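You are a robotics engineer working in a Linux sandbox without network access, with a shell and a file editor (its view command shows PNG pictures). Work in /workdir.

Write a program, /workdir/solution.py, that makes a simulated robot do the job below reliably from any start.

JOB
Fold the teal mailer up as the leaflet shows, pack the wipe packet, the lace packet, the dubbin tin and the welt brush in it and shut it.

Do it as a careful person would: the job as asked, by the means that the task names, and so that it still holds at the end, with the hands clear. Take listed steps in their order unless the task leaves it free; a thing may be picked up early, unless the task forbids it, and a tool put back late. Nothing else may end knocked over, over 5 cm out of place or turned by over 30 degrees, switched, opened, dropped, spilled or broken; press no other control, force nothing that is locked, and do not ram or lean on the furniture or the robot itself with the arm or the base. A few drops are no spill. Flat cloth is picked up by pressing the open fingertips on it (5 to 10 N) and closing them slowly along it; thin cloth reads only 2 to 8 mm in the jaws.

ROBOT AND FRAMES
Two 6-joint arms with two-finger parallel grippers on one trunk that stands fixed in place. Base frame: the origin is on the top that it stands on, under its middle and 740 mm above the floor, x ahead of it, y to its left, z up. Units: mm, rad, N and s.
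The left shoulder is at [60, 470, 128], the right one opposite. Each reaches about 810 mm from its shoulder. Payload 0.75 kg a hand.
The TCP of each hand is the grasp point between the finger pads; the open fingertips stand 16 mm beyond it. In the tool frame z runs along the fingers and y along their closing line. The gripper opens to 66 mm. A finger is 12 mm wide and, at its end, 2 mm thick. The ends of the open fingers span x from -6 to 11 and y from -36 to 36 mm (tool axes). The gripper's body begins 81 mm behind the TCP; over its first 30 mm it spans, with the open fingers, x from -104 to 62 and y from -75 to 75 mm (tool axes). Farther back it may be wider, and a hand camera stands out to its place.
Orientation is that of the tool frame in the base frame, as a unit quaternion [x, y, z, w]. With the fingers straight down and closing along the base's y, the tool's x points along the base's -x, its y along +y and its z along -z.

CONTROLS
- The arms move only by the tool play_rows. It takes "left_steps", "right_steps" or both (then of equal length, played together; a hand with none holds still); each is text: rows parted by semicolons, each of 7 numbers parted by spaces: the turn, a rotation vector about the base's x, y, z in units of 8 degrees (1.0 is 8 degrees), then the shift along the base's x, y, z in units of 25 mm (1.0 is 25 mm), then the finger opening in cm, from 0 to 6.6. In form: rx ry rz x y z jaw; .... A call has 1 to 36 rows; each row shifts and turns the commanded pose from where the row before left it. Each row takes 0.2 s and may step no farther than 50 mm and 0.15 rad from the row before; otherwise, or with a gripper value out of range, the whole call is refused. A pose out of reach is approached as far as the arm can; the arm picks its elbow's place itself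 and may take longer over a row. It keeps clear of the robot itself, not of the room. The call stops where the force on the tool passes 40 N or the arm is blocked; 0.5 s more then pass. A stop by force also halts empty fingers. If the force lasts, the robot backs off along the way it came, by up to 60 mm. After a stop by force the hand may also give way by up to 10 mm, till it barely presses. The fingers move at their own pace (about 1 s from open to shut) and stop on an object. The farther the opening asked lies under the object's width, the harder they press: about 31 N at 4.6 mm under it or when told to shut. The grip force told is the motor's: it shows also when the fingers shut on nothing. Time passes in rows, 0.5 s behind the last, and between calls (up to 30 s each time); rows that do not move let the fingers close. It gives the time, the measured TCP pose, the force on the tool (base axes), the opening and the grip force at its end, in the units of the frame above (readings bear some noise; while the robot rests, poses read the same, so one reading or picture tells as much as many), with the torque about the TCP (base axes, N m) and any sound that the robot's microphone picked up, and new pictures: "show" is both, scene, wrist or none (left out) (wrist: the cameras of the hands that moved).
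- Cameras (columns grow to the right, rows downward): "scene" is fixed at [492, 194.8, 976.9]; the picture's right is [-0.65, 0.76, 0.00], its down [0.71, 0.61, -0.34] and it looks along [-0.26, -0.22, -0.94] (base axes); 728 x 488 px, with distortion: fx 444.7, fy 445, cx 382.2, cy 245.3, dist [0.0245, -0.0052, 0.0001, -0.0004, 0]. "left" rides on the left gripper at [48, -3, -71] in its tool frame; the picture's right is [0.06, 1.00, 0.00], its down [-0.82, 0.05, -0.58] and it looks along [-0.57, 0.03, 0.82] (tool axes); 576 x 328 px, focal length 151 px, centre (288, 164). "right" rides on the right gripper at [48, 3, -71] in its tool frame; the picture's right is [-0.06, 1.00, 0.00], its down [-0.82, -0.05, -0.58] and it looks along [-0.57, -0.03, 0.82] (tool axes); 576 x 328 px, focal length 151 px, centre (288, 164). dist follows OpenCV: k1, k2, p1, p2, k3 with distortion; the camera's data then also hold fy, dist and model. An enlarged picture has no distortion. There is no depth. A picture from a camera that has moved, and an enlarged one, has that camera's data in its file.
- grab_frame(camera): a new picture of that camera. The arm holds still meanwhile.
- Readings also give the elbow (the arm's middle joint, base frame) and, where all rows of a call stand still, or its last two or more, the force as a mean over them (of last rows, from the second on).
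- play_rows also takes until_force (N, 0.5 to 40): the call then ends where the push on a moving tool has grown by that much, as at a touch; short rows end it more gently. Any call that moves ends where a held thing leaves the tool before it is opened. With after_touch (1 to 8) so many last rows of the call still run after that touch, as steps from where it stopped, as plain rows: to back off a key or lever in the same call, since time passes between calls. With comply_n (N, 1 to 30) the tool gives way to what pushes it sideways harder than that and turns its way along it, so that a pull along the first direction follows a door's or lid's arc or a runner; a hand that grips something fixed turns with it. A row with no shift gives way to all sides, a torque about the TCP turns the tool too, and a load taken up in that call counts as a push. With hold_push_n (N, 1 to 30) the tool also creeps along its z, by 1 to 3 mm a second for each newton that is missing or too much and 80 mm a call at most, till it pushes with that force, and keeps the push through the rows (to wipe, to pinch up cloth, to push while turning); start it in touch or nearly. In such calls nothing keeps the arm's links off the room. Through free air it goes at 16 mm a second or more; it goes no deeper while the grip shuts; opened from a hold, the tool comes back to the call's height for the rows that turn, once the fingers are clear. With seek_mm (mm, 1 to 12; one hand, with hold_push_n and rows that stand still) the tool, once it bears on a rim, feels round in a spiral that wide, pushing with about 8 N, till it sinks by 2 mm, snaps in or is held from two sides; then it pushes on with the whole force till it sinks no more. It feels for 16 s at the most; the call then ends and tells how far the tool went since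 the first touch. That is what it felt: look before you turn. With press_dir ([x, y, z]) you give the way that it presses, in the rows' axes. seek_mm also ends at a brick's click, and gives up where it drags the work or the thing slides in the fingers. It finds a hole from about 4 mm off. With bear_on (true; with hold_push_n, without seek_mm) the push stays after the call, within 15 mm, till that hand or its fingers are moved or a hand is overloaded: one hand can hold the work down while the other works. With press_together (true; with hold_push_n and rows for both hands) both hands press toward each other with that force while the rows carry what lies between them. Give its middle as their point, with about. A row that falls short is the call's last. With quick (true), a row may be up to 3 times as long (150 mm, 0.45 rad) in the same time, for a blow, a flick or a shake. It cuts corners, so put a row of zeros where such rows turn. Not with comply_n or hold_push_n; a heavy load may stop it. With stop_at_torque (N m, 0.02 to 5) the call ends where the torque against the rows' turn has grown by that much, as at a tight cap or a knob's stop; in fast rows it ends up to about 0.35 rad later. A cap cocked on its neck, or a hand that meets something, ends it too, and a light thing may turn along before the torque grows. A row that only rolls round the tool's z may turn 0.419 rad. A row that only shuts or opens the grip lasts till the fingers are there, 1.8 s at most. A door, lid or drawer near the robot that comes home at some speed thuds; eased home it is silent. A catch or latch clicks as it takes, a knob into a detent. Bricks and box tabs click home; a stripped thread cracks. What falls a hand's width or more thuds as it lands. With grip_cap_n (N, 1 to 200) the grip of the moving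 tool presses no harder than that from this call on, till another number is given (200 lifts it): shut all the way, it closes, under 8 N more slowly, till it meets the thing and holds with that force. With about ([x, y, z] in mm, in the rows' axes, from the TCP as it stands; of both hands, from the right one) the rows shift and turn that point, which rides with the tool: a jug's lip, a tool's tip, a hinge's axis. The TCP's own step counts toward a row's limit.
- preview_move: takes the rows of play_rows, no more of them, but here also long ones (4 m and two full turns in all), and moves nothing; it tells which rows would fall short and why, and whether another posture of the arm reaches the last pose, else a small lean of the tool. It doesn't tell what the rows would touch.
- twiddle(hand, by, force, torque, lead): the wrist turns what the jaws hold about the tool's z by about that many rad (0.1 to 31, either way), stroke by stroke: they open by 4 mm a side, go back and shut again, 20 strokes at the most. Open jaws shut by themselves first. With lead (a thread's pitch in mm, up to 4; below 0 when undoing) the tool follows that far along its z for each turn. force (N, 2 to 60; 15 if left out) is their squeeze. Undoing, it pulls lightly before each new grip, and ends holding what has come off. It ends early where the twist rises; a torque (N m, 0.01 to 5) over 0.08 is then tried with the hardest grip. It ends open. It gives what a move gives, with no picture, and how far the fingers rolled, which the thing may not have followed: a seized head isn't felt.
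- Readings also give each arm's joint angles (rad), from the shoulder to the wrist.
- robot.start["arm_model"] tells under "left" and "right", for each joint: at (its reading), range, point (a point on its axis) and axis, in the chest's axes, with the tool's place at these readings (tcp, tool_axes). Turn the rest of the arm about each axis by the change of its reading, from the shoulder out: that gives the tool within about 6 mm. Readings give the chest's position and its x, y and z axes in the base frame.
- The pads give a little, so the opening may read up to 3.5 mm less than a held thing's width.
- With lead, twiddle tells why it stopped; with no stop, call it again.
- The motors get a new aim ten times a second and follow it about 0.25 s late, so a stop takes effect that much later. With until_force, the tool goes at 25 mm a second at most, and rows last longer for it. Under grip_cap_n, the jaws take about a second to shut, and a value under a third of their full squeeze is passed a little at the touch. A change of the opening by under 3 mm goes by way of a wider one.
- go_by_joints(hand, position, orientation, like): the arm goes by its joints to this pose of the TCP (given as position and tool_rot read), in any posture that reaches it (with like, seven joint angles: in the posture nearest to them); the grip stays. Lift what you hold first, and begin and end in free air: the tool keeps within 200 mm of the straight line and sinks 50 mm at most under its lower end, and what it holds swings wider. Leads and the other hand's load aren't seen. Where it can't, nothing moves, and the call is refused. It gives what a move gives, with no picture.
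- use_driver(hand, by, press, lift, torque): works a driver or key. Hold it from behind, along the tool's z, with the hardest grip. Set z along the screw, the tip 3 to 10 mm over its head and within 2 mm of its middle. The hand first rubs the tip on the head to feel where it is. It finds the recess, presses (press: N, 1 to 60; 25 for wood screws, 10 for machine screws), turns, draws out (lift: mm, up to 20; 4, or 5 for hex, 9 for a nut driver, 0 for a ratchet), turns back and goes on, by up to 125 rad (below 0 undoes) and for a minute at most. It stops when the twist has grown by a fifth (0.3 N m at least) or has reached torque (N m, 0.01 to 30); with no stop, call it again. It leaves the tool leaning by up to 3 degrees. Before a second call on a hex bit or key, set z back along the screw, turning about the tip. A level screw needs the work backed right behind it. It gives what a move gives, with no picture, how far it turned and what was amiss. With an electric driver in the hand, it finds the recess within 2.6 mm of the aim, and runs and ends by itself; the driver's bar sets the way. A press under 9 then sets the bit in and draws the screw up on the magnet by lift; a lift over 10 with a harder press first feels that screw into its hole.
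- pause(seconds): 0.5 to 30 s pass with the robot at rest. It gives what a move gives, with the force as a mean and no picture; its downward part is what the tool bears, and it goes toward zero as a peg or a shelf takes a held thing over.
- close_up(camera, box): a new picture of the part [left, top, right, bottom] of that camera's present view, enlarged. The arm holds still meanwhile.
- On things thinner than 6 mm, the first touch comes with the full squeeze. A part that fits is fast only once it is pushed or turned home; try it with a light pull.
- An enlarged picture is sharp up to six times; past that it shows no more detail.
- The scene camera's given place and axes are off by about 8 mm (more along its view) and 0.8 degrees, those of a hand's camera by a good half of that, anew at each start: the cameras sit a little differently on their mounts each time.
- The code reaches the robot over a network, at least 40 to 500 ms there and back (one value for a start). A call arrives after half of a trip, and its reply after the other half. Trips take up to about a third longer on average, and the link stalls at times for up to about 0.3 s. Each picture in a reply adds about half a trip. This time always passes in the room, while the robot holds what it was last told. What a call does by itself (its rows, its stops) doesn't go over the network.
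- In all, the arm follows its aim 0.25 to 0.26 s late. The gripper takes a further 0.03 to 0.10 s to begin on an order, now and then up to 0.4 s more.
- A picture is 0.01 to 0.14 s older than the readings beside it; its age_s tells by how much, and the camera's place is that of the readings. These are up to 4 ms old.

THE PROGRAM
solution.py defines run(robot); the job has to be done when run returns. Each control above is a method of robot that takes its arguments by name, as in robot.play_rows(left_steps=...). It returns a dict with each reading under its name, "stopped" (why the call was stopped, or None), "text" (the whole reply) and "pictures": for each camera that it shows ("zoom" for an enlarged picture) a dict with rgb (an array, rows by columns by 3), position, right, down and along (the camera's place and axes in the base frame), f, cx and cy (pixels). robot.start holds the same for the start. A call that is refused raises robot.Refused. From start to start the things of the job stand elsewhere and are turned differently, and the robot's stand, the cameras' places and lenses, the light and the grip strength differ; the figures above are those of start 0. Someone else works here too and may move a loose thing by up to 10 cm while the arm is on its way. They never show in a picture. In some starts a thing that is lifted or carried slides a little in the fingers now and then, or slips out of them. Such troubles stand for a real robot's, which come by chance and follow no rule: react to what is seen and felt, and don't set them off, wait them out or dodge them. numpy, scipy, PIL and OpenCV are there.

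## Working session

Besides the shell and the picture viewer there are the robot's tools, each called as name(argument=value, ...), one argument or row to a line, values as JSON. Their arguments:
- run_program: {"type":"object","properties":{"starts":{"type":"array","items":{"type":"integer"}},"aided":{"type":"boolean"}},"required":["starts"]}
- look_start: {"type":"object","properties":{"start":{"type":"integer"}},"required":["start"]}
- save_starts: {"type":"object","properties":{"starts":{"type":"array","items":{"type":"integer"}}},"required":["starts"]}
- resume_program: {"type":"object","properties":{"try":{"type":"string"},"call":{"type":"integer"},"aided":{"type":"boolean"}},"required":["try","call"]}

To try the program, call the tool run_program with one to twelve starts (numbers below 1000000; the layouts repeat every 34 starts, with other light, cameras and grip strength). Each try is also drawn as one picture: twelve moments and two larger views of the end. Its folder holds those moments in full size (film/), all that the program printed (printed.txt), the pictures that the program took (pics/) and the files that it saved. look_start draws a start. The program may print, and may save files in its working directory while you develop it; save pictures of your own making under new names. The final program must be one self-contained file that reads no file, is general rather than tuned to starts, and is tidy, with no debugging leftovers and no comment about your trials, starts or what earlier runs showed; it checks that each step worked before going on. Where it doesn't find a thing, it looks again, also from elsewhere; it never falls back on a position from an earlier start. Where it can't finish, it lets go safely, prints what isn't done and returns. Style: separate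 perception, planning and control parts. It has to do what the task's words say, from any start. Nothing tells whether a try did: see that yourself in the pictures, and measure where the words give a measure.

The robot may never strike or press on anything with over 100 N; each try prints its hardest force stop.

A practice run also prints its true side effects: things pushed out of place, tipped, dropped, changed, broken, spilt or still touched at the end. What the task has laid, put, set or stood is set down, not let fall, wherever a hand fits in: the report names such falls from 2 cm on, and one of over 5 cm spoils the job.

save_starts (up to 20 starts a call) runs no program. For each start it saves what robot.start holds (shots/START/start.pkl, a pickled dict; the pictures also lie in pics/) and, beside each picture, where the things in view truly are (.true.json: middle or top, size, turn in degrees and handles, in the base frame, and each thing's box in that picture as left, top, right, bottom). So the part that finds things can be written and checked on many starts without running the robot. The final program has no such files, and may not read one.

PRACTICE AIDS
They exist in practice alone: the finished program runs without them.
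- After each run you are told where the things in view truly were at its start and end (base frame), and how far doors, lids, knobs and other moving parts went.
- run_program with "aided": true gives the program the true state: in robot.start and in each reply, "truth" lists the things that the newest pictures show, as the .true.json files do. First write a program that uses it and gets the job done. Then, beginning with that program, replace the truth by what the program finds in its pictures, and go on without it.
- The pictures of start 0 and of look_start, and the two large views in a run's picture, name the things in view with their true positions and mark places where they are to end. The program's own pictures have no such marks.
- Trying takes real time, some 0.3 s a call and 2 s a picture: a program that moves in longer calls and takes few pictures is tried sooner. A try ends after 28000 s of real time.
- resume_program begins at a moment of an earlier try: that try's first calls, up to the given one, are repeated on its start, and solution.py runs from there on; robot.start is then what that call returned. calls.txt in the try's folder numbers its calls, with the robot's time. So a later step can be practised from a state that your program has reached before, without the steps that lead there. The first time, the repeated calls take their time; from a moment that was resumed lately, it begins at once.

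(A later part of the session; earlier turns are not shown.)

run_program(
  starts=[4108,4104,5100,5101,5102,5103,5104,5105,5107,5108,5116,5123],
  aided=true,
)

```text
start 4108: the program ran to its end; ended at 1140 s after 641 calls; force stops 0; side effects: none; picture: runs/086_start4108/film.png
truly, at the start (base frame, mm): teal mailer middle [308.0, 58.0, 2.0], turned 75.0 degrees; wipe packet middle [78.0, 319.0, 9.0], turned 136.0 degrees; teal mailer inside top [304.0, 59.0, 3.0], turned 75.0 degrees; lace packet middle [198.0, 358.0, 9.0], turned 178.0 degrees; dubbin tin middle [146.0, -250.0, 9.0], turned 22.0 degrees; welt brush middle [398.0, -198.0, 10.0], turned 121.0 degrees; teal mailer right wall top middle [349.0, 215.0, 2.0], turned to 0.0 degrees (shut 90.0, open 0.0); teal mailer right inner wall middle [358.0, 247.0, 2.0], turned to 0.0 degrees (shut 90.0, open 0.0); teal mailer right outer wall middle [341.0, 182.0, 2.0], turned to -0.0 degrees (shut 90.0, open 0.0); teal mailer right front ear middle [424.0, 153.0, 2.0], turned to -0.0 degrees (shut 90.0, open 0.0); teal mailer right back ear middle [253.0, 197.0, 2.0], turned to 0.0 degrees (shut 90.0, open 0.0); teal mailer left outer wall middle [276.0, -67.0, 2.0], turned to -0.0 degrees (shut 90.0, open 0.0); teal mailer left wall top middle [268.0, -100.0, 2.0], turned to 0.0 degrees (shut 90.0, open 0.0); teal mailer left front ear middle [363.0, -82.0, 2.0], turned to -0.0 degrees (shut 90.0, open 0.0); teal mailer left back ear middle [193.0, -38.0, 2.0], turned to 0.0 degrees (shut 90.0, open 0.0); teal mailer left inner wall middle [259.0, -132.0, 2.0], turned to 0.0 degrees (shut 90.0, open 0.0)
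truly, at the end (base frame, mm): teal mailer middle [159.0, -7.0, 2.0], turned 82.0 degrees; wipe packet middle [153.0, -37.0, 12.0], turned 172.0 degrees; teal mailer inside top [155.0, -7.0, 3.0], turned 82.0 degrees; lace packet middle [159.0, 23.0, 12.0], turned 172.0 degrees; teal mailer left wall top middle [146.0, -102.0, 63.0], turned to 88.3 degrees (shut 90.0, open 0.0); teal mailer right wall top middle [172.0, 87.0, 63.0], turned to 88.6 degrees (shut 90.0, open 0.0); teal mailer left front ear middle [181.0, -106.0, 33.0], turned to 89.5 degrees (shut 90.0, open 0.0); teal mailer left outer wall middle [146.0, -105.0, 32.0], turned to 89.5 degrees (shut 90.0, open 0.0); teal mailer left lid wing middle [141.0, -93.0, 41.0], turned to 88.9 degrees (shut 90.0, open 0.0); teal mailer left inner wall middle [147.0, -98.0, 33.0], turned to 91.0 degrees (shut 90.0, open 0.0); teal mailer right outer wall middle [173.0, 90.0, 32.0], turned to 89.5 degrees (shut 90.0, open 0.0); teal mailer right lid wing middle [165.0, 80.0, 41.0], turned to 88.9 degrees (shut 90.0, open 0.0); teal mailer right front ear middle [207.0, 82.0, 33.0], turned to 89.5 degrees (shut 90.0, open 0.0); teal mailer right inner wall middle [172.0, 83.0, 33.0], turned to 90.8 degrees (shut 90.0, open 0.0); teal mailer right back ear middle [137.0, 92.0, 33.0], turned to 89.5 degrees (shut 90.0, open 0.0); teal mailer left back ear middle [111.0, -97.0, 33.0], turned to 89.5 degrees (shut 90.0, open 0.0)
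truly, parts that move: teal mailer right wall top turns from 90 (shut) to 0 (open) degrees: 0 at the start, 0 to 91 on the way, 88.6 at the end; teal mailer right inner wall turns from 90 (shut) to 0 (open) degrees: 0 at the start, 0 to 110.9 on the way, 90.8 at the end; teal mailer right outer wall turns from 90 (shut) to 0 (open) degrees: -0 at the start, -0 to 90.3 on the way, 89.5 at the end; teal mailer right front ear turns from 90 (shut) to 0 (open) degrees: -0 at the start, -76.2 to 141.8 on the way, 89.5 at the end; teal mailer right back ear turns from 90 (shut) to 0 (open) degrees: 0 at the start, 0 to 89.9 on the way, 89.5 at the end; teal mailer left outer wall turns from 90 (shut) to 0 (open) degrees: -0 at the start, -0.1 to 90 on the way, 89.5 at the end; teal mailer left wall top turns from 90 (shut) to 0 (open) degrees: 0 at the start, 0 to 88.5 on the way, 88.3 at the end; teal mailer left front ear turns from 90 (shut) to 0 (open) degrees: -0 at the start, -76.2 to 140.6 on the way, 89.5 at the end

start 4104: the program ran to its end; ended at 998 s after 664 calls; force stops 0; side effects: none; picture: runs/086_start4104/film.png
truly, at the start (base frame, mm): teal mailer middle [212.0, -32.0, 2.0], turned 88.0 degrees; wipe packet middle [305.0, 320.0, 9.0], turned -63.0 degrees; teal mailer inside top [208.0, -32.0, 3.0], turned 88.0 degrees; lace packet middle [97.0, 212.0, 9.0], turned -145.0 degrees; dubbin tin middle [69.0, -231.0, 9.0], turned -113.0 degrees; welt brush middle [211.0, -414.0, 10.0], turned 82.0 degrees; teal mailer right front ear middle [305.0, 85.0, 2.0], turned to -0.0 degrees (shut 90.0, open 0.0); teal mailer front wall middle [301.0, -36.0, 2.0], turned to 0.0 degrees (shut 90.0, open 0.0); teal mailer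 left front ear middle [295.0, -157.0, 2.0], turned to -0.0 degrees (shut 90.0, open 0.0); teal mailer right outer wall middle [218.0, 97.0, 2.0], turned to -0.0 degrees (shut 90.0, open 0.0); teal mailer right wall top middle [219.0, 130.0, 2.0], turned to 0.0 degrees (shut 90.0, open 0.0); teal mailer right inner wall middle [220.0, 164.0, 2.0], turned to 0.0 degrees (shut 90.0, open 0.0); teal mailer left inner wall middle [204.0, -228.0, 2.0], turned to 0.0 degrees (shut 90.0, open 0.0); teal mailer left wall top middle [205.0, -195.0, 2.0], turned to 0.0 degrees (shut 90.0, open 0.0); teal mailer left outer wall middle [207.0, -161.0, 2.0], turned to -0.0 degrees (shut 90.0, open 0.0); teal mailer right back ear middle [129.0, 92.0, 2.0], turned to 0.0 degrees (shut 90.0, open 0.0)
truly, at the end (base frame, mm): teal mailer middle [164.0, 0.0, 2.0], turned 87.0 degrees; wipe packet middle [159.0, -31.0, 12.0], turned -3.0 degrees; teal mailer inside top [160.0, 0.0, 3.0], turned 87.0 degrees; teal mailer right wall top middle [169.0, 95.0, 63.0], turned to 88.0 degrees (shut 90.0, open 0.0); teal mailer left wall top middle [159.0, -95.0, 63.0], turned to 87.4 degrees (shut 90.0, open 0.0); teal mailer left front ear middle [195.0, -97.0, 33.0], turned to 89.5 degrees (shut 90.0, open 0.0); teal mailer left outer wall middle [159.0, -99.0, 32.0], turned to 89.5 degrees (shut 90.0, open 0.0); teal mailer right outer wall middle [170.0, 98.0, 32.0], turned to 89.5 degrees (shut 90.0, open 0.0); teal mailer right front ear middle [205.0, 93.0, 33.0], turned to 89.5 degrees (shut 90.0, open 0.0); teal mailer left inner wall middle [160.0, -91.0, 33.0], turned to 91.9 degrees (shut 90.0, open 0.0); teal mailer right inner wall middle [169.0, 91.0, 33.0], turned to 91.3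 degrees (shut 90.0, open 0.0); teal mailer left lid wing middle [152.0, -87.0, 38.0], turned to 89.0 degrees (shut 90.0, open 0.0); teal mailer right back ear middle [134.0, 97.0, 33.0], turned to 89.5 degrees (shut 90.0, open 0.0); teal mailer left back ear middle [124.0, -93.0, 33.0], turned to 89.5 degrees (shut 90.0, open 0.0); teal mailer lid middle [157.0, 0.0, 60.0], turned to 97.6 degrees (shut 90.0, open 0.0); teal mailer tuck flap middle [217.0, -3.0, 32.0], turned to 81.0 degrees (shut 90.0, open 0.0)
truly, parts that move: teal mailer right front ear turns from 90 (shut) to 0 (open) degrees: -0 at the start, -77 to 140.5 on the way, 89.5 at the end; teal mailer front wall turns from 90 (shut) to 0 (open) degrees: 0 at the start, 0 to 161 on the way, 85.3 at the end; teal mailer left front ear turns from 90 (shut) to 0 (open) degrees: -0 at the start, -77 to 140.5 on the way, 89.5 at the end; teal mailer right outer wall turns from 90 (shut) to 0 (open) degrees: -0 at the start, -0 to 90.3 on the way, 89.5 at the end; teal mailer right wall top turns from 90 (shut) to 0 (open) degrees: 0 at the start, 0 to 97.4 on the way, 88 at the end; teal mailer right inner wall turns from 90 (shut) to 0 (open) degrees: 0 at the start, 0 to 110.4 on the way, 91.3 at the end; teal mailer left inner wall turns from 90 (shut) to 0 (open) degrees: 0 at the start, 0 to 111.1 on the way, 91.9 at the end; teal mailer left wall top turns from 90 (shut) to 0 (open) degrees: 0 at the start, 0 to 88.1 on the way, 87.4 at the end

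start 5100: the program ran to its end; ended at 948 s after 624 calls; force stops 0; side effects: none; picture: runs/086_start5100/film.png
truly, at the start (base frame, mm): teal mailer middle [184.0, -3.0, 2.0], turned 117.0 degrees; wipe packet middle [172.0, 371.0, 9.0], turned -140.0 degrees; teal mailer inside top [180.0, -5.0, 3.0], turned 117.0 degrees; lace packet middle [269.0, 247.0, 9.0], turned -138.0 degrees; dubbin tin middle [244.0, -330.0, 9.0], turned -134.0 degrees; welt brush middle [137.0, -298.0, 10.0], turned -66.0 degrees; teal mailer front wall middle [263.0, 37.0, 2.0], turned to 0.0 degrees (shut 90.0, open 0.0); teal mailer right front ear middle [207.0, 145.0, 2.0], turned to -0.0 degrees (shut 90.0, open 0.0); teal mailer left front ear middle [318.0, -71.0, 2.0], turned to -0.0 degrees (shut 90.0, open 0.0); teal mailer left inner wall middle [273.0, -178.0, 2.0], turned to 0.0 degrees (shut 90.0, open 0.0); teal mailer left wall top middle [258.0, -148.0, 2.0], turned to 0.0 degrees (shut 90.0, open 0.0); teal mailer left outer wall middle [243.0, -118.0, 2.0], turned to -0.0 degrees (shut 90.0, open 0.0); teal mailer right outer wall middle [125.0, 112.0, 2.0], turned to -0.0 degrees (shut 90.0, open 0.0); teal mailer left back ear middle [160.0, -151.0, 2.0], turned to 0.0 degrees (shut 90.0, open 0.0); teal mailer right wall top middle [110.0, 142.0, 2.0], turned to 0.0 degrees (shut 90.0, open 0.0); teal mailer right inner wall middle [95.0, 171.0, 2.0], turned to 0.0 degrees (shut 90.0, open 0.0)
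truly, at the end (base frame, mm): teal mailer middle [178.0, 4.0, 2.0], turned 85.0 degrees; wipe packet middle [172.0, -27.0, 12.0], turned 175.0 degrees; lace packet middle [176.0, 33.0, 12.0], turned 175.0 degrees; teal mailer right wall top middle [187.0, 99.0, 63.0], turned to 89.3 degrees (shut 90.0, open 0.0); teal mailer left wall top middle [169.0, -91.0, 63.0], turned to 88.9 degrees (shut 90.0, open 0.0); teal mailer left front ear middle [204.0, -94.0, 33.0], turned to 89.5 degrees (shut 90.0, open 0.0); teal mailer right outer wall middle [188.0, 102.0, 32.0], turned to 89.5 degrees (shut 90.0, open 0.0); teal mailer left outer wall middle [169.0, -94.0, 32.0], turned to 89.5 degrees (shut 90.0, open 0.0); teal mailer right lid wing middle [179.0, 91.0, 39.0], turned to 88.9 degrees (shut 90.0, open 0.0); teal mailer right back ear middle [152.0, 102.0, 33.0], turned to 89.5 degrees (shut 90.0, open 0.0); teal mailer right inner wall middle [187.0, 95.0, 33.0], turned to 90.1 degrees (shut 90.0, open 0.0); teal mailer left inner wall middle [170.0, -87.0, 33.0], turned to 90.5 degrees (shut 90.0, open 0.0); teal mailer left lid wing middle [163.0, -83.0, 39.0], turned to 88.9 degrees (shut 90.0, open 0.0); teal mailer right front ear middle [222.0, 95.0, 33.0], turned to 89.5 degrees (shut 90.0, open 0.0); teal mailer left back ear middle [134.0, -88.0, 33.0], turned to 89.5 degrees (shut 90.0, open 0.0); teal mailer lid middle [171.0, 4.0, 61.0], turned to 96.8 degrees (shut 90.0, open 0.0)
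truly, parts that move: teal mailer front wall turns from 90 (shut) to 0 (open) degrees: 0 at the start, 0 to 161.1 on the way, 85.3 at the end; teal mailer right front ear turns from 90 (shut) to 0 (open) degrees: -0 at the start, -77.5 to 141.1 on the way, 89.5 at the end; teal mailer left front ear turns from 90 (shut) to 0 (open) degrees: -0 at the start, -77.5 to 138.6 on the way, 89.5 at the end; teal mailer left inner wall turns from 90 (shut) to 0 (open) degrees: 0 at the start, 0 to 110.6 on the way, 90.5 at the end; teal mailer left wall top turns from 90 (shut) to 0 (open) degrees: 0 at the start, 0 to 89.5 on the way, 88.9 at the end; teal mailer left outer wall turns from 90 (shut) to 0 (open) degrees: -0 at the start, -0 to 90 on the way, 89.5 at the end; teal mailer right outer wall turns from 90 (shut) to 0 (open) degrees: -0 at the start, -0.1 to 90.3 on the way, 89.5 at the end; teal mailer left back ear turns from 90 (shut) to 0 (open) degrees: 0 at the start, 0 to 92.9 on the way, 89.5 at the end

start 5101: the program ran to its end; ended at 920 s after 615 calls; force stops 0; side effects: none; picture: runs/086_start5101/film.png
truly, at the start (base frame, mm): teal mailer middle [239.0, -37.0, 2.0], turned 81.0 degrees; wipe packet middle [6.0, 264.0, 9.0], turned -32.0 degrees; teal mailer inside top [235.0, -36.0, 3.0], turned 81.0 degrees; lace packet middle [312.0, 249.0, 9.0], turned 15.0 degrees; dubbin tin middle [249.0, -357.0, 9.0], turned -164.0 degrees; welt brush middle [26.0, -283.0, 10.0], turned 63.0 degrees; teal mailer right front ear middle [345.0, 69.0, 2.0], turned to -0.0 degrees (shut 90.0, open 0.0); teal mailer left front ear middle [307.0, -170.0, 2.0], turned to -0.0 degrees (shut 90.0, open 0.0); teal mailer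 right outer wall middle [259.0, 91.0, 2.0], turned to -0.0 degrees (shut 90.0, open 0.0); teal mailer right wall top middle [264.0, 124.0, 2.0], turned to 0.0 degrees (shut 90.0, open 0.0); teal mailer right inner wall middle [269.0, 157.0, 2.0], turned to 0.0 degrees (shut 90.0, open 0.0); teal mailer front wall middle [327.0, -50.0, 2.0], turned to 0.0 degrees (shut 90.0, open 0.0); teal mailer left outer wall middle [219.0, -164.0, 2.0], turned to -0.0 degrees (shut 90.0, open 0.0); teal mailer left wall top middle [214.0, -198.0, 2.0], turned to 0.0 degrees (shut 90.0, open 0.0); teal mailer left inner wall middle [209.0, -230.0, 2.0], turned to 0.0 degrees (shut 90.0, open 0.0); teal mailer right back ear middle [170.0, 97.0, 2.0], turned to 0.0 degrees (shut 90.0, open 0.0)
truly, at the end (base frame, mm): teal mailer middle [174.0, 0.0, 2.0], turned 85.0 degrees; lace packet middle [172.0, 30.0, 12.0], turned -5.0 degrees; teal mailer left wall top middle [166.0, -95.0, 63.0], turned to 87.8 degrees (shut 90.0, open 0.0); teal mailer right wall top middle [181.0, 95.0, 63.0], turned to 88.2 degrees (shut 90.0, open 0.0); teal mailer left front ear middle [202.0, -98.0, 33.0], turned to 89.5 degrees (shut 90.0, open 0.0); teal mailer left outer wall middle [166.0, -98.0, 32.0], turned to 89.5 degrees (shut 90.0, open 0.0); teal mailer right outer wall middle [182.0, 98.0, 32.0], turned to 89.5 degrees (shut 90.0, open 0.0); teal mailer right front ear middle [217.0, 92.0, 33.0], turned to 89.5 degrees (shut 90.0, open 0.0); teal mailer right lid wing middle [174.0, 88.0, 39.0], turned to 88.9 degrees (shut 90.0, open 0.0); teal mailer left inner wall middle [167.0, -91.0, 33.0], turned to 91.5 degrees (shut 90.0, open 0.0); teal mailer left lid wing middle [160.0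, -87.0, 39.0], turned to 88.9 degrees (shut 90.0, open 0.0); teal mailer right inner wall middle [181.0, 91.0, 33.0], turned to 91.2 degrees (shut 90.0, open 0.0); teal mailer right back ear middle [146.0, 98.0, 33.0], turned to 89.5 degrees (shut 90.0, open 0.0); teal mailer left back ear middle [131.0, -92.0, 33.0], turned to 89.5 degrees (shut 90.0, open 0.0); teal mailer lid middle [166.0, 0.0, 62.0], turned to 96.5 degrees (shut 90.0, open 0.0); teal mailer tuck flap middle [227.0, -4.0, 34.0], turned to 81.9 degrees (shut 90.0, open 0.0)
truly, parts that move: teal mailer right front ear turns from 90 (shut) to 0 (open) degrees: -0 at the start, -74.1 to 131 on the way, 89.5 at the end; teal mailer left front ear turns from 90 (shut) to 0 (open) degrees: -0 at the start, -74.1 to 127.9 on the way, 89.5 at the end; teal mailer right outer wall turns from 90 (shut) to 0 (open) degrees: -0 at the start, -0.1 to 90.1 on the way, 89.5 at the end; teal mailer right wall top turns from 90 (shut) to 0 (open) degrees: 0 at the start, 0 to 91.9 on the way, 88.2 at the end; teal mailer right inner wall turns from 90 (shut) to 0 (open) degrees: 0 at the start, 0 to 106.6 on the way, 91.2 at the end; teal mailer front wall turns from 90 (shut) to 0 (open) degrees: 0 at the start, 0 to 160.4 on the way, 84.9 at the end; teal mailer left outer wall turns from 90 (shut) to 0 (open) degrees: -0 at the start, -0 to 90 on the way, 89.5 at the end; teal mailer left wall top turns from 90 (shut) to 0 (open) degrees: 0 at the start, 0 to 88.3 on the way, 87.8 at the end

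start 5102: the program ran to its end; ended at 992 s after 695 calls; force stops 0; side effects: none; picture: runs/086_start5102/film.png
truly, at the start (base frame, mm): teal mailer middle [213.0, 105.0, 2.0], turned 89.0 degrees; wipe packet middle [5.0, 303.0, 9.0], turned -147.0 degrees; teal mailer inside top [209.0, 105.0, 3.0], turned 89.0 degrees; lace packet middle [230.0, 488.0, 9.0], turned 103.0 degrees; dubbin tin middle [295.0, -185.0, 9.0], turned 44.0 degrees; welt brush middle [23.0, -152.0, 10.0], turned -140.0 degrees; teal mailer right inner wall middle [217.0, 301.0, 2.0], turned to 0.0 degrees (shut 90.0, open 0.0); teal mailer right wall top middle [216.0, 268.0, 2.0], turned to 0.0 degrees (shut 90.0, open 0.0); teal mailer right front ear middle [303.0, 225.0, 2.0], turned to -0.0 degrees (shut 90.0, open 0.0); teal mailer right outer wall middle [215.0, 234.0, 2.0], turned to -0.0 degrees (shut 90.0, open 0.0); teal mailer right back ear middle [127.0, 228.0, 2.0], turned to 0.0 degrees (shut 90.0, open 0.0); teal mailer front wall middle [302.0, 104.0, 2.0], turned to 0.0 degrees (shut 90.0, open 0.0); teal mailer right lid wing middle [37.0, 218.0, 2.0], turned to 0.0 degrees (shut 90.0, open 0.0); teal mailer back wall middle [123.0, 107.0, 2.0], turned to -0.0 degrees (shut 90.0, open 0.0)
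truly, at the end (base frame, mm): teal mailer middle [173.0, 0.0, 2.0], turned 85.0 degrees; wipe packet middle [165.0, -30.0, 12.0], turned -5.0 degrees; teal mailer inside top [169.0, 0.0, 3.0], turned 85.0 degrees; lace packet middle [170.0, 30.0, 12.0], turned 175.0 degrees; teal mailer right wall top middle [181.0, 95.0, 63.0], turned to 87.9 degrees (shut 90.0, open 0.0); teal mailer left wall top middle [165.0, -95.0, 63.0], turned to 87.8 degrees (shut 90.0, open 0.0); teal mailer left front ear middle [201.0, -98.0, 33.0], turned to 89.5 degrees (shut 90.0, open 0.0); teal mailer right outer wall middle [181.0, 98.0, 32.0], turned to 89.5 degrees (shut 90.0, open 0.0); teal mailer left outer wall middle [165.0, -99.0, 32.0], turned to 89.5 degrees (shut 90.0, open 0.0); teal mailer right front ear middle [217.0, 91.0, 33.0], turned to 89.5 degrees (shut 90.0, open 0.0); teal mailer left lid wing middle [159.0, -87.0, 40.0], turned to 88.9 degrees (shut 90.0, open 0.0); teal mailer right inner wall middle [180.0, 91.0, 33.0], turned to 91.4 degrees (shut 90.0, open 0.0); teal mailer left inner wall middle [165.0, -92.0, 33.0], turned to 91.5 degrees (shut 90.0, open 0.0); teal mailer right back ear middle [145.0, 97.0, 33.0], turned to 89.5 degrees (shut 90.0, open 0.0); teal mailer left back ear middle [129.0, -92.0, 33.0], turned to 89.5 degrees (shut 90.0, open 0.0); teal mailer lid middle [165.0, 0.0, 62.0], turned to 95.8 degrees (shut 90.0, open 0.0)
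truly, parts that move: teal mailer right inner wall turns from 90 (shut) to 0 (open) degrees: 0 at the start, 0 to 111.5 on the way, 91.4 at the end; teal mailer right wall top turns from 90 (shut) to 0 (open) degrees: 0 at the start, 0 to 92.4 on the way, 87.9 at the end; teal mailer right front ear turns from 90 (shut) to 0 (open) degrees: -0 at the start, -76 to 130.7 on the way, 89.5 at the end; teal mailer right outer wall turns from 90 (shut) to 0 (open) degrees: -0 at the start, -0 to 90 on the way, 89.5 at the end; teal mailer right back ear turns from 90 (shut) to 0 (open) degrees: 0 at the start, 0 to 89.6 on the way, 89.5 at the end; teal mailer front wall turns from 90 (shut) to 0 (open) degrees: 0 at the start, 0 to 160.8 on the way, 84.2 at the end; teal mailer right lid wing turns from 90 (shut) to 0 (open) degrees: 0 at the start, -0.1 to 92.4 on the way, 88.9 at the end; teal mailer back wall turns from 90 (shut) to 0 (open) degrees: -0 at the start, -0.4 to 90.3 on the way, 84.2 at the end

start 5103: the program ran to its end; ended at 844 s after 614 calls; force stops 0; side effects: none; picture: runs/086_start5103/film.png
truly, at the start (base frame, mm): teal mailer middle [362.0, 10.0, 2.0], turned 106.0 degrees; wipe packet middle [382.0, 429.0, 9.0], turned 127.0 degrees; teal mailer inside top [358.0, 9.0, 3.0], turned 106.0 degrees; lace packet middle [366.0, 320.0, 9.0], turned 166.0 degrees; dubbin tin middle [418.0, -331.0, 9.0], turned 132.0 degrees; welt brush middle [201.0, -234.0, 10.0], turned -21.0 degrees; teal mailer left back ear middle [311.0, -131.0, 2.0], turned to 0.0 degrees (shut 90.0, open 0.0); teal mailer left lid wing middle [222.0, -145.0, 2.0], turned to 0.0 degrees (shut 90.0, open 0.0); teal mailer back wall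 middle [276.0, -15.0, 2.0], turned to -0.0 degrees (shut 90.0, open 0.0); teal mailer lid middle [192.0, -40.0, 2.0], turned to -0.0 degrees (shut 90.0, open 0.0); teal mailer left outer wall middle [398.0, -114.0, 2.0], turned to -0.0 degrees (shut 90.0, open 0.0); teal mailer left wall top middle [408.0, -147.0, 2.0], turned to 0.0 degrees (shut 90.0, open 0.0); teal mailer right wall top middle [316.0, 166.0, 2.0], turned to 0.0 degrees (shut 90.0, open 0.0); teal mailer right inner wall middle [307.0, 198.0, 2.0], turned to 0.0 degrees (shut 90.0, open 0.0); teal mailer tuck flap middle [111.0, -64.0, 2.0], turned to -0.0 degrees (shut 90.0, open 0.0); teal mailer right outer wall middle [326.0, 134.0, 2.0], turned to -0.0 degrees (shut 90.0, open 0.0)
truly, at the end (base frame, mm): teal mailer middle [174.0, 5.0, 2.0], turned 87.0 degrees; wipe packet middle [166.0, -27.0, 12.0], turned 177.0 degrees; lace packet middle [168.0, 34.0, 12.0], turned 178.0 degrees; teal mailer right wall top middle [179.0, 100.0, 63.0], turned to 88.2 degrees (shut 90.0, open 0.0); teal mailer left wall top middle [170.0, -90.0, 63.0], turned to 88.1 degrees (shut 90.0, open 0.0); teal mailer left front ear middle [206.0, -92.0, 33.0], turned to 89.5 degrees (shut 90.0, open 0.0); teal mailer right outer wall middle [179.0, 104.0, 32.0], turned to 89.5 degrees (shut 90.0, open 0.0); teal mailer left outer wall middle [170.0, -93.0, 32.0], turned to 89.5 degrees (shut 90.0, open 0.0); teal mailer right front ear middle [215.0, 99.0, 33.0], turned to 89.5 degrees (shut 90.0, open 0.0); teal mailer right lid wing middle [171.0, 93.0, 39.0], turned to 88.9 degrees (shut 90.0, open 0.0); teal mailer right inner wall middle [179.0, 97.0, 33.0], turned to 91.1 degrees (shut 90.0, open 0.0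); teal mailer left lid wing middle [163.0, -82.0, 39.0], turned to 88.9 degrees (shut 90.0, open 0.0); teal mailer left inner wall middle [170.0, -86.0, 33.0], turned to 91.3 degrees (shut 90.0, open 0.0); teal mailer right back ear middle [143.0, 102.0, 33.0], turned to 89.5 degrees (shut 90.0, open 0.0); teal mailer left back ear middle [134.0, -88.0, 33.0], turned to 89.5 degrees (shut 90.0, open 0.0); teal mailer lid middle [167.0, 6.0, 62.0], turned to 96.4 degrees (shut 90.0, open 0.0)
truly, parts that move: teal mailer left back ear turns from 90 (shut) to 0 (open) degrees: 0 at the start, 0 to 93.1 on the way, 89.5 at the end; teal mailer left lid wing turns from 90 (shut) to 0 (open) degrees: 0 at the start, -0.8 to 91.9 on the way, 88.9 at the end; teal mailer back wall turns from 90 (shut) to 0 (open) degrees: -0 at the start, -0.3 to 89.8 on the way, 84.2 at the end; teal mailer lid turns from 90 (shut) to 0 (open) degrees: -0 at the start, -0.1 to 96.4 on the way, 96.4 at the end; teal mailer left outer wall turns from 90 (shut) to 0 (open) degrees: -0 at the start, -0 to 90 on the way, 89.5 at the end; teal mailer left wall top turns from 90 (shut) to 0 (open) degrees: 0 at the start, 0 to 88.4 on the way, 88.1 at the end; teal mailer right wall top turns from 90 (shut) to 0 (open) degrees: 0 at the start, 0 to 94.9 on the way, 88.2 at the end; teal mailer right inner wall turns from 90 (shut) to 0 (open) degrees: 0 at the start, 0 to 111.4 on the way, 91.1 at the end

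start 5104: the program ran to its end; ended at 881 s after 601 calls; force stops 0; side effects: none; picture: runs/086_start5104/film.png
truly, at the start (base frame, mm): teal mailer middle [276.0, -26.0, 2.0], turned 79.0 degrees; wipe packet middle [125.0, 261.0, 9.0], turned 140.0 degrees; teal mailer inside top [272.0, -25.0, 3.0], turned 79.0 degrees; lace packet middle [288.0, 295.0, 9.0], turned 145.0 degrees; dubbin tin middle [311.0, -313.0, 9.0], turned -9.0 degrees; welt brush middle [91.0, -290.0, 10.0], turned -165.0 degrees; teal mailer right wall top middle [308.0, 134.0, 2.0], turned to 0.0 degrees (shut 90.0, open 0.0); teal mailer right outer wall middle [301.0, 101.0, 2.0], turned to -0.0 degrees (shut 90.0, open 0.0); teal mailer left front ear middle [339.0, -162.0, 2.0], turned to -0.0 degrees (shut 90.0, open 0.0); teal mailer right inner wall middle [314.0, 166.0, 2.0], turned to 0.0 degrees (shut 90.0, open 0.0); teal mailer right front ear middle [386.0, 76.0, 2.0], turned to -0.0 degrees (shut 90.0, open 0.0); teal mailer left outer wall middle [251.0, -153.0, 2.0], turned to -0.0 degrees (shut 90.0, open 0.0); teal mailer left wall top middle [244.0, -186.0, 2.0], turned to 0.0 degrees (shut 90.0, open 0.0); teal mailer left inner wall middle [238.0, -218.0, 2.0], turned to 0.0 degrees (shut 90.0, open 0.0); teal mailer right back ear middle [213.0, 110.0, 2.0], turned to 0.0 degrees (shut 90.0, open 0.0); teal mailer front wall middle [363.0, -43.0, 2.0], turned to 0.0 degrees (shut 90.0, open 0.0)
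truly, at the end (base frame, mm): teal mailer middle [177.0, 2.0, 2.0], turned 81.0 degrees; wipe packet middle [168.0, -29.0, 12.0], turned 171.0 degrees; teal mailer inside top [173.0, 3.0, 3.0], turned 81.0 degrees; lace packet middle [178.0, 32.0, 12.0], turned 171.0 degrees; dubbin tin middle [167.0, -29.0, 29.0], turned -17.0 degrees; teal mailer right wall top middle [192.0, 96.0, 63.0], turned to 88.9 degrees (shut 90.0, open 0.0); teal mailer left wall top middle [162.0, -92.0, 63.0], turned to 88.4 degrees (shut 90.0, open 0.0); teal mailer left front ear middle [197.0, -98.0, 33.0], turned to 89.5 degrees (shut 90.0, open 0.0); teal mailer right outer wall middle [192.0, 99.0, 32.0], turned to 89.5 degrees (shut 90.0, open 0.0); teal mailer right back ear middle [157.0, 101.0, 33.0], turned to 89.5 degrees (shut 90.0, open 0.0); teal mailer left outer wall middle [162.0, -95.0, 32.0], turned to 89.5 degrees (shut 90.0, open 0.0); teal mailer right lid wing middle [184.0, 89.0, 38.0], turned to 88.9 degrees (shut 90.0, open 0.0); teal mailer right inner wall middle [191.0, 92.0, 33.0], turned to 90.4 degrees (shut 90.0, open 0.0); teal mailer left inner wall middle [163.0, -88.0, 33.0], turned to 90.9 degrees (shut 90.0, open 0.0); teal mailer right front ear middle [227.0, 90.0, 33.0], turned to 89.5 degrees (shut 90.0, open 0.0); teal mailer left lid wing middle [156.0, -83.0, 38.0], turned to 89.0 degrees (shut 90.0, open 0.0)
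truly, parts that move: teal mailer right wall top turns from 90 (shut) to 0 (open) degrees: 0 at the start, 0 to 93.5 on the way, 88.9 at the end; teal mailer right outer wall turns from 90 (shut) to 0 (open) degrees: -0 at the start, -0.1 to 90.2 on the way, 89.5 at the end; teal mailer left front ear turns from 90 (shut) to 0 (open) degrees: -0 at the start, -77.5 to 130 on the way, 89.5 at the end; teal mailer right inner wall turns from 90 (shut) to 0 (open) degrees: 0 at the start, 0 to 103.8 on the way, 90.4 at the end; teal mailer right front ear turns from 90 (shut) to 0 (open) degrees: -0 at the start, -76.9 to 134.5 on the way, 89.5 at the end; teal mailer left outer wall turns from 90 (shut) to 0 (open) degrees: -0 at the start, -0 to 90 on the way, 89.5 at the end; teal mailer left wall top turns from 90 (shut) to 0 (open) degrees: 0 at the start, 0 to 88.9 on the way, 88.4 at the end; teal mailer left inner wall turns from 90 (shut) to 0 (open) degrees: 0 at the start, 0 to 110.8 on the way, 90.9 at the end

start 5105: the program ran to its end; ended at 882 s after 610 calls; force stops 0; side effects: none; picture: runs/086_start5105/film.png
truly, at the start (base frame, mm): teal mailer middle [345.0, 64.0, 2.0], turned 100.0 degrees; wipe packet middle [84.0, 317.0, 9.0], turned 178.0 degrees; teal mailer inside top [341.0, 64.0, 3.0], turned 100.0 degrees; lace packet middle [383.0, 352.0, 9.0], turned -73.0 degrees; dubbin tin middle [229.0, -284.0, 9.0], turned 53.0 degrees; welt brush middle [54.0, -146.0, 10.0], turned 136.0 degrees; teal mailer left outer wall middle [367.0, -63.0, 2.0], turned to -0.0 degrees (shut 90.0, open 0.0); teal mailer left wall top middle [373.0, -96.0, 2.0], turned to 0.0 degrees (shut 90.0, open 0.0); teal mailer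 left back ear middle [279.0, -70.0, 2.0], turned to 0.0 degrees (shut 90.0, open 0.0); teal mailer left inner wall middle [378.0, -129.0, 2.0], turned to 0.0 degrees (shut 90.0, open 0.0); teal mailer left front ear middle [452.0, -40.0, 2.0], turned to -0.0 degrees (shut 90.0, open 0.0); teal mailer back wall middle [256.0, 49.0, 2.0], turned to -0.0 degrees (shut 90.0, open 0.0); teal mailer front wall middle [432.0, 80.0, 2.0], turned to 0.0 degrees (shut 90.0, open 0.0); teal mailer left lid wing middle [188.0, -74.0, 2.0], turned to 0.0 degrees (shut 90.0, open 0.0); teal mailer lid middle [170.0, 34.0, 2.0], turned to -0.0 degrees (shut 90.0, open 0.0); teal mailer right outer wall middle [322.0, 191.0, 2.0], turned to -0.0 degrees (shut 90.0, open 0.0)
truly, at the end (base frame, mm): teal mailer middle [165.0, -2.0, 2.0], turned 83.0 degrees; teal mailer inside top [161.0, -1.0, 3.0], turned 83.0 degrees; lace packet middle [163.0, 29.0, 12.0], turned -8.0 degrees; teal mailer right wall top middle [176.0, 93.0, 63.0], turned to 88.6 degrees (shut 90.0, open 0.0); teal mailer left wall top middle [153.0, -96.0, 63.0], turned to 88.3 degrees (shut 90.0, open 0.0); teal mailer left front ear middle [189.0, -101.0, 33.0], turned to 89.5 degrees (shut 90.0, open 0.0); teal mailer right outer wall middle [177.0, 96.0, 32.0], turned to 89.5 degrees (shut 90.0, open 0.0); teal mailer left outer wall middle [153.0, -100.0, 32.0], turned to 89.5 degrees (shut 90.0, open 0.0); teal mailer right lid wing middle [169.0, 86.0, 39.0], turned to 88.9 degrees (shut 90.0, open 0.0); teal mailer right front ear middle [212.0, 88.0, 33.0], turned to 89.5 degrees (shut 90.0, open 0.0); teal mailer right inner wall middle [176.0, 89.0, 33.0], turned to 90.8 degrees (shut 90.0, open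 0.0); teal mailer right back ear middle [141.0, 97.0, 33.0], turned to 89.5 degrees (shut 90.0, open 0.0); teal mailer left inner wall middle [153.0, -93.0, 33.0], turned to 91.0 degrees (shut 90.0, open 0.0); teal mailer left lid wing middle [147.0, -88.0, 39.0], turned to 88.9 degrees (shut 90.0, open 0.0); teal mailer left back ear middle [117.0, -92.0, 33.0], turned to 89.5 degrees (shut 90.0, open 0.0); teal mailer lid middle [157.0, -1.0, 62.0], turned to 96.5 degrees (shut 90.0, open 0.0)
truly, parts that move: teal mailer left outer wall turns from 90 (shut) to 0 (open) degrees: -0 at the start, -0 to 90.2 on the way, 89.5 at the end; teal mailer left wall top turns from 90 (shut) to 0 (open) degrees: 0 at the start, 0 to 88.8 on the way, 88.3 at the end; teal mailer left back ear turns from 90 (shut) to 0 (open) degrees: 0 at the start, 0 to 92.2 on the way, 89.5 at the end; teal mailer left inner wall turns from 90 (shut) to 0 (open) degrees: 0 at the start, 0 to 110.8 on the way, 91 at the end; teal mailer left front ear turns from 90 (shut) to 0 (open) degrees: -0 at the start, -77.1 to 130.9 on the way, 89.5 at the end; teal mailer back wall turns from 90 (shut) to 0 (open) degrees: -0 at the start, -0.4 to 91 on the way, 84.2 at the end; teal mailer front wall turns from 90 (shut) to 0 (open) degrees: 0 at the start, 0 to 161.1 on the way, 84.2 at the end; teal mailer left lid wing turns from 90 (shut) to 0 (open) degrees: 0 at the start, -0.5 to 93.4 on the way, 88.9 at the end

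start 5107: the program ran to its end; ended at 973 s after 755 calls; force stops 0; side effects: none; picture: runs/086_start5107/film.png
truly, at the start (base frame, mm): teal mailer middle [268.0, 94.0, 2.0], turned 85.0 degrees; wipe packet middle [164.0, 317.0, 9.0], turned -22.0 degrees; teal mailer inside top [264.0, 94.0, 3.0], turned 85.0 degrees; lace packet middle [-9.0, 354.0, 9.0], turned 179.0 degrees; dubbin tin middle [207.0, -215.0, 9.0], turned 144.0 degrees; welt brush middle [366.0, -156.0, 10.0], turned -60.0 degrees; teal mailer left outer wall middle [256.0, -34.0, 2.0], turned to -0.0 degrees (shut 90.0, open 0.0); teal mailer left front ear middle [344.0, -35.0, 2.0], turned to -0.0 degrees (shut 90.0, open 0.0); teal mailer left wall top middle [253.0, -68.0, 2.0], turned to 0.0 degrees (shut 90.0, open 0.0); teal mailer left inner wall middle [250.0, -101.0, 2.0], turned to 0.0 degrees (shut 90.0, open 0.0); teal mailer front wall middle [357.0, 86.0, 2.0], turned to 0.0 degrees (shut 90.0, open 0.0); teal mailer left back ear middle [169.0, -18.0, 2.0], turned to 0.0 degrees (shut 90.0, open 0.0); teal mailer back wall middle [179.0, 103.0, 2.0], turned to -0.0 degrees (shut 90.0, open 0.0); teal mailer left lid wing middle [80.0, 2.0, 2.0], turned to 0.0 degrees (shut 90.0, open 0.0); teal mailer right front ear middle [368.0, 206.0, 2.0], turned to -0.0 degrees (shut 90.0, open 0.0); teal mailer lid middle [92.0, 111.0, 2.0], turned to -0.0 degrees (shut 90.0, open 0.0)
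truly, at the end (base frame, mm): teal mailer middle [171.0, 3.0, 2.0], turned 84.0 degrees; teal mailer right wall top middle [182.0, 98.0, 63.0], turned to 87.6 degrees (shut 90.0, open 0.0); teal mailer left wall top middle [161.0, -92.0, 63.0], turned to 87.5 degrees (shut 90.0, open 0.0); teal mailer left front ear middle [196.0, -96.0, 33.0], turned to 89.5 degrees (shut 90.0, open 0.0); teal mailer right outer wall middle [182.0, 101.0, 32.0], turned to 89.5 degrees (shut 90.0, open 0.0); teal mailer right lid wing middle [175.0, 91.0, 41.0], turned to 88.9 degrees (shut 90.0, open 0.0); teal mailer right front ear middle [217.0, 94.0, 33.0], turned to 89.5 degrees (shut 90.0, open 0.0); teal mailer right inner wall middle [181.0, 94.0, 33.0], turned to 91.8 degrees (shut 90.0, open 0.0); teal mailer left outer wall middle [160.0, -95.0, 32.0], turned to 89.5 degrees (shut 90.0, open 0.0); teal mailer right back ear middle [146.0, 102.0, 33.0], turned to 89.5 degrees (shut 90.0, open 0.0); teal mailer left lid wing middle [155.0, -83.0, 41.0], turned to 88.9 degrees (shut 90.0, open 0.0); teal mailer left inner wall middle [161.0, -88.0, 33.0], turned to 91.8 degrees (shut 90.0, open 0.0); teal mailer left back ear middle [125.0, -88.0, 33.0], turned to 89.5 degrees (shut 90.0, open 0.0); teal mailer lid middle [163.0, 4.0, 63.0], turned to 94.9 degrees (shut 90.0, open 0.0); teal mailer tuck flap middle [224.0, -3.0, 37.0], turned to 83.1 degrees (shut 90.0, open 0.0); teal mailer front wall middle [233.0, -4.0, 32.0], turned to 84.1 degrees (shut 90.0, open 0.0)
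truly, parts that move: teal mailer left outer wall turns from 90 (shut) to 0 (open) degrees: -0 at the start, -0.1 to 90 on the way, 89.5 at the end; teal mailer left front ear turns from 90 (shut) to 0 (open) degrees: -0 at the start, -76.4 to 137.7 on the way, 89.5 at the end; teal mailer left wall top turns from 90 (shut) to 0 (open) degrees: 0 at the start, 0 to 87.8 on the way, 87.5 at the end; teal mailer left inner wall turns from 90 (shut) to 0 (open) degrees: 0 at the start, 0 to 111.1 on the way, 91.8 at the end; teal mailer front wall turns from 90 (shut) to 0 (open) degrees: 0 at the start, 0 to 160.9 on the way, 84.1 at the end; teal mailer left back ear turns from 90 (shut) to 0 (open) degrees: 0 at the start, 0 to 92.7 on the way, 89.5 at the end; teal mailer back wall turns from 90 (shut) to 0 (open) degrees: -0 at the start, -0.4 to 90.6 on the way, 84.1 at the end; teal mailer left lid wing turns from 90 (shut) to 0 (open) degrees: 0 at the start, 0 to 95.2 on the way, 88.9 at the end

start 5108: the program ran to its end; ended at 917 s after 645 calls; force stops 0; side effects: none; picture: runs/086_start5108/film.png
truly, at the start (base frame, mm): teal mailer middle [214.0, -49.0, 2.0], turned 68.0 degrees; wipe packet middle [59.0, 326.0, 9.0], turned 19.0 degrees; teal mailer inside top [210.0, -48.0, 3.0], turned 68.0 degrees; lace packet middle [202.0, 250.0, 9.0], turned 145.0 degrees; dubbin tin middle [236.0, -498.0, 9.0], turned -13.0 degrees; welt brush middle [239.0, -286.0, 10.0], turned -176.0 degrees; teal mailer right front ear middle [342.0, 29.0, 2.0], turned to -0.0 degrees (shut 90.0, open 0.0); teal mailer right wall top middle [276.0, 101.0, 2.0], turned to 0.0 degrees (shut 90.0, open 0.0); teal mailer right outer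 wall middle [263.0, 70.0, 2.0], turned to -0.0 degrees (shut 90.0, open 0.0); teal mailer right inner wall middle [289.0, 132.0, 2.0], turned to 0.0 degrees (shut 90.0, open 0.0); teal mailer left front ear middle [250.0, -195.0, 2.0], turned to -0.0 degrees (shut 90.0, open 0.0); teal mailer front wall middle [297.0, -83.0, 2.0], turned to 0.0 degrees (shut 90.0, open 0.0); teal mailer right back ear middle [179.0, 96.0, 2.0], turned to 0.0 degrees (shut 90.0, open 0.0); teal mailer left outer wall middle [165.0, -169.0, 2.0], turned to -0.0 degrees (shut 90.0, open 0.0); teal mailer left wall top middle [152.0, -200.0, 2.0], turned to 0.0 degrees (shut 90.0, open 0.0); teal mailer left inner wall middle [139.0, -231.0, 2.0], turned to 0.0 degrees (shut 90.0, open 0.0)
truly, at the end (base frame, mm): teal mailer middle [177.0, 3.0, 2.0], turned 83.0 degrees; teal mailer inside top [173.0, 3.0, 3.0], turned 83.0 degrees; lace packet middle [177.0, 34.0, 12.0], turned 173.0 degrees; teal mailer left wall top middle [165.0, -92.0, 63.0], turned to 88.2 degrees (shut 90.0, open 0.0); teal mailer right wall top middle [189.0, 97.0, 63.0], turned to 88.5 degrees (shut 90.0, open 0.0); teal mailer left front ear middle [201.0, -96.0, 33.0], turned to 89.5 degrees (shut 90.0, open 0.0); teal mailer left outer wall middle [165.0, -95.0, 32.0], turned to 89.5 degrees (shut 90.0, open 0.0); teal mailer right outer wall middle [189.0, 101.0, 32.0], turned to 89.5 degrees (shut 90.0, open 0.0); teal mailer left inner wall middle [166.0, -88.0, 33.0], turned to 91.1 degrees (shut 90.0, open 0.0); teal mailer right back ear middle [153.0, 102.0, 33.0], turned to 89.5 degrees (shut 90.0, open 0.0); teal mailer left lid wing middle [159.0, -83.0, 39.0], turned to 89.0 degrees (shut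 90.0, open 0.0); teal mailer right inner wall middle [188.0, 94.0, 33.0], turned to 90.8 degrees (shut 90.0, open 0.0); teal mailer right front ear middle [224.0, 93.0, 33.0], turned to 89.5 degrees (shut 90.0, open 0.0); teal mailer left back ear middle [130.0, -87.0, 33.0], turned to 89.5 degrees (shut 90.0, open 0.0); teal mailer lid middle [169.0, 4.0, 61.0], turned to 96.9 degrees (shut 90.0, open 0.0); teal mailer tuck flap middle [229.0, -4.0, 33.0], turned to 81.5 degrees (shut 90.0, open 0.0)
truly, parts that move: teal mailer right front ear turns from 90 (shut) to 0 (open) degrees: -0 at the start, -76 to 133.5 on the way, 89.5 at the end; teal mailer right wall top turns from 90 (shut) to 0 (open) degrees: 0 at the start, 0 to 96.3 on the way, 88.5 at the end; teal mailer right outer wall turns from 90 (shut) to 0 (open) degrees: -0 at the start, -0 to 90.3 on the way, 89.5 at the end; teal mailer right inner wall turns from 90 (shut) to 0 (open) degrees: 0 at the start, 0 to 101.2 on the way, 90.8 at the end; teal mailer left front ear turns from 90 (shut) to 0 (open) degrees: -0 at the start, -76 to 140 on the way, 89.5 at the end; teal mailer front wall turns from 90 (shut) to 0 (open) degrees: 0 at the start, 0 to 160.9 on the way, 84.2 at the end; teal mailer right back ear turns from 90 (shut) to 0 (open) degrees: 0 at the start, 0 to 89.9 on the way, 89.5 at the end; teal mailer left outer wall turns from 90 (shut) to 0 (open) degrees: -0 at the start, -0 to 90 on the way, 89.5 at the end

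start 5116: the program ran to its end; ended at 1055 s after 638 calls; force stops 0; side effects: none; picture: runs/086_start5116/film.png
truly, at the start (base frame, mm): teal mailer middle [207.0, 59.0, 2.0], turned 118.0 degrees; wipe packet middle [160.0, 342.0, 9.0], turned -99.0 degrees; teal mailer inside top [203.0, 57.0, 3.0], turned 118.0 degrees; lace packet middle [214.0, 489.0, 9.0], turned -102.0 degrees; dubbin tin middle [289.0, -224.0, 9.0], turned -122.0 degrees; welt brush middle [97.0, -250.0, 10.0], turned -26.0 degrees; teal mailer left front ear middle [342.0, -6.0, 2.0], turned to -0.0 degrees (shut 90.0, open 0.0); teal mailer left outer wall middle [268.0, -55.0, 2.0], turned to -0.0 degrees (shut 90.0, open 0.0); teal mailer front wall middle [285.0, 101.0, 2.0], turned to 0.0 degrees (shut 90.0, open 0.0); teal mailer left wall top middle [284.0, -85.0, 2.0], turned to 0.0 degrees (shut 90.0, open 0.0); teal mailer left inner wall middle [300.0, -114.0, 2.0], turned to 0.0 degrees (shut 90.0, open 0.0); teal mailer left back ear middle [187.0, -90.0, 2.0], turned to 0.0 degrees (shut 90.0, open 0.0); teal mailer back wall middle [128.0, 16.0, 2.0], turned to -0.0 degrees (shut 90.0, open 0.0); teal mailer right front ear middle [227.0, 207.0, 2.0], turned to -0.0 degrees (shut 90.0, open 0.0); teal mailer right outer wall middle [146.0, 172.0, 2.0], turned to -0.0 degrees (shut 90.0, open 0.0); teal mailer left lid wing middle [102.0, -122.0, 2.0], turned to 0.0 degrees (shut 90.0, open 0.0)
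truly, at the end (base frame, mm): teal mailer middle [182.0, 7.0, 2.0], turned 84.0 degrees; wipe packet middle [173.0, -23.0, 12.0], turned -6.0 degrees; lace packet middle [180.0, 38.0, 12.0], turned -6.0 degrees; dubbin tin middle [173.0, -24.0, 29.0], turned -143.0 degrees; teal mailer right wall top middle [192.0, 102.0, 63.0], turned to 90.1 degrees (shut 90.0, open 0.0); teal mailer left wall top middle [172.0, -88.0, 63.0], turned to 89.6 degrees (shut 90.0, open 0.0); teal mailer right outer wall middle [193.0, 105.0, 32.0], turned to 89.5 degrees (shut 90.0, open 0.0); teal mailer right back ear middle [157.0, 106.0, 33.0], turned to 89.5 degrees (shut 90.0, open 0.0); teal mailer right lid wing middle [185.0, 95.0, 39.0], turned to 88.9 degrees (shut 90.0, open 0.0); teal mailer right inner wall middle [192.0, 98.0, 33.0], turned to 89.2 degrees (shut 90.0, open 0.0); teal mailer left front ear middle [207.0, -91.0, 33.0], turned to 89.5 degrees (shut 90.0, open 0.0); teal mailer right front ear middle [228.0, 98.0, 33.0], turned to 89.5 degrees (shut 90.0, open 0.0); teal mailer left outer wall middle [172.0, -91.0, 32.0], turned to 89.5 degrees (shut 90.0, open 0.0); teal mailer left inner wall middle [172.0, -84.0, 33.0], turned to 89.7 degrees (shut 90.0, open 0.0); teal mailer left lid wing middle [166.0, -79.0, 39.0], turned to 88.9 degrees (shut 90.0, open 0.0); teal mailer left back ear middle [137.0, -84.0, 33.0], turned to 89.5 degrees (shut 90.0, open 0.0)
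truly, parts that move: teal mailer left front ear turns from 90 (shut) to 0 (open) degrees: -0 at the start, -77.4 to 149.7 on the way, 89.5 at the end; teal mailer left outer wall turns from 90 (shut) to 0 (open) degrees: -0 at the start, -0 to 90 on the way, 89.5 at the end; teal mailer front wall turns from 90 (shut) to 0 (open) degrees: 0 at the start, 0 to 161.1 on the way, 85.1 at the end; teal mailer left wall top turns from 90 (shut) to 0 (open) degrees: 0 at the start, 0 to 90.1 on the way, 89.6 at the end; teal mailer left inner wall turns from 90 (shut) to 0 (open) degrees: 0 at the start, 0 to 110.9 on the way, 89.7 at the end; teal mailer left back ear turns from 90 (shut) to 0 (open) degrees: 0 at the start, 0 to 93 on the way, 89.5 at the end; teal mailer back wall turns from 90 (shut) to 0 (open) degrees: -0 at the start, -0.3 to 89.9 on the way, 84.4 at the end; teal mailer right front ear turns from 90 (shut) to 0 (open) degrees: -0 at the start, -77.4 to 130.2 on the way, 89.5 at the end

start 5123: the program ran to its end; ended at 942 s after 643 calls; force stops 0; side effects: none; picture: runs/086_start5123/film.png
truly, at the start (base frame, mm): teal mailer middle [228.0, 7.0, 2.0], turned 88.0 degrees; wipe packet middle [173.0, 325.0, 9.0], turned 32.0 degrees; teal mailer inside top [224.0, 7.0, 3.0], turned 88.0 degrees; lace packet middle [69.0, 249.0, 9.0], turned -11.0 degrees; dubbin tin middle [171.0, -372.0, 9.0], turned -29.0 degrees; welt brush middle [247.0, -301.0, 10.0], turned 85.0 degrees; teal mailer left front ear middle [313.0, -117.0, 2.0], turned to -0.0 degrees (shut 90.0, open 0.0); teal mailer left wall top middle [223.0, -156.0, 2.0], turned to 0.0 degrees (shut 90.0, open 0.0); teal mailer right front ear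 middle [320.0, 125.0, 2.0], turned to -0.0 degrees (shut 90.0, open 0.0); teal mailer left inner wall middle [222.0, -190.0, 2.0], turned to 0.0 degrees (shut 90.0, open 0.0); teal mailer left outer wall middle [224.0, -122.0, 2.0], turned to -0.0 degrees (shut 90.0, open 0.0); teal mailer right outer wall middle [232.0, 135.0, 2.0], turned to -0.0 degrees (shut 90.0, open 0.0); teal mailer right wall top middle [233.0, 169.0, 2.0], turned to 0.0 degrees (shut 90.0, open 0.0); teal mailer right inner wall middle [234.0, 203.0, 2.0], turned to 0.0 degrees (shut 90.0, open 0.0); teal mailer front wall middle [317.0, 4.0, 2.0], turned to 0.0 degrees (shut 90.0, open 0.0); teal mailer left back ear middle [136.0, -112.0, 2.0], turned to 0.0 degrees (shut 90.0, open 0.0)
truly, at the end (base frame, mm): teal mailer middle [173.0, 1.0, 2.0], turned 87.0 degrees; wipe packet middle [166.0, -30.0, 12.0], turned -3.0 degrees; teal mailer inside top [169.0, 1.0, 3.0], turned 87.0 degrees; teal mailer left wall top middle [168.0, -94.0, 63.0], turned to 88.1 degrees (shut 90.0, open 0.0); teal mailer right wall top middle [179.0, 96.0, 63.0], turned to 88.7 degrees (shut 90.0, open 0.0); teal mailer left front ear middle [204.0, -96.0, 33.0], turned to 89.5 degrees (shut 90.0, open 0.0); teal mailer left outer wall middle [168.0, -98.0, 32.0], turned to 89.5 degrees (shut 90.0, open 0.0); teal mailer right outer wall middle [179.0, 99.0, 32.0], turned to 89.5 degrees (shut 90.0, open 0.0); teal mailer left lid wing middle [162.0, -86.0, 40.0], turned to 88.9 degrees (shut 90.0, open 0.0); teal mailer right front ear middle [214.0, 94.0, 33.0], turned to 89.5 degrees (shut 90.0, open 0.0); teal mailer left inner wall middle [168.0, -90.0, 33.0], turned to 91.2 degrees (shut 90.0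, open 0.0); teal mailer right inner wall middle [178.0, 92.0, 33.0], turned to 90.6 degrees (shut 90.0, open 0.0); teal mailer right back ear middle [143.0, 98.0, 33.0], turned to 89.5 degrees (shut 90.0, open 0.0); teal mailer left back ear middle [132.0, -92.0, 33.0], turned to 89.5 degrees (shut 90.0, open 0.0); teal mailer lid middle [166.0, 1.0, 63.0], turned to 95.1 degrees (shut 90.0, open 0.0); teal mailer tuck flap middle [226.0, -2.0, 37.0], turned to 83.0 degrees (shut 90.0, open 0.0)
truly, parts that move: teal mailer left front ear turns from 90 (shut) to 0 (open) degrees: -0 at the start, -74.4 to 137.9 on the way, 89.5 at the end; teal mailer left wall top turns from 90 (shut) to 0 (open) degrees: 0 at the start, 0 to 88.5 on the way, 88.1 at the end; teal mailer right front ear turns from 90 (shut) to 0 (open) degrees: -0 at the start, -74.4 to 132.4 on the way, 89.5 at the end; teal mailer left inner wall turns from 90 (shut) to 0 (open) degrees: 0 at the start, 0 to 111.2 on the way, 91.2 at the end; teal mailer left outer wall turns from 90 (shut) to 0 (open) degrees: -0 at the start, -0.1 to 90.3 on the way, 89.5 at the end; teal mailer right outer wall turns from 90 (shut) to 0 (open) degrees: -0 at the start, -0.1 to 90.4 on the way, 89.5 at the end; teal mailer right wall top turns from 90 (shut) to 0 (open) degrees: 0 at the start, 0 to 98.1 on the way, 88.7 at the end; teal mailer right inner wall turns from 90 (shut) to 0 (open) degrees: 0 at the start, 0 to 103.5 on the way, 90.6 at the end
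```

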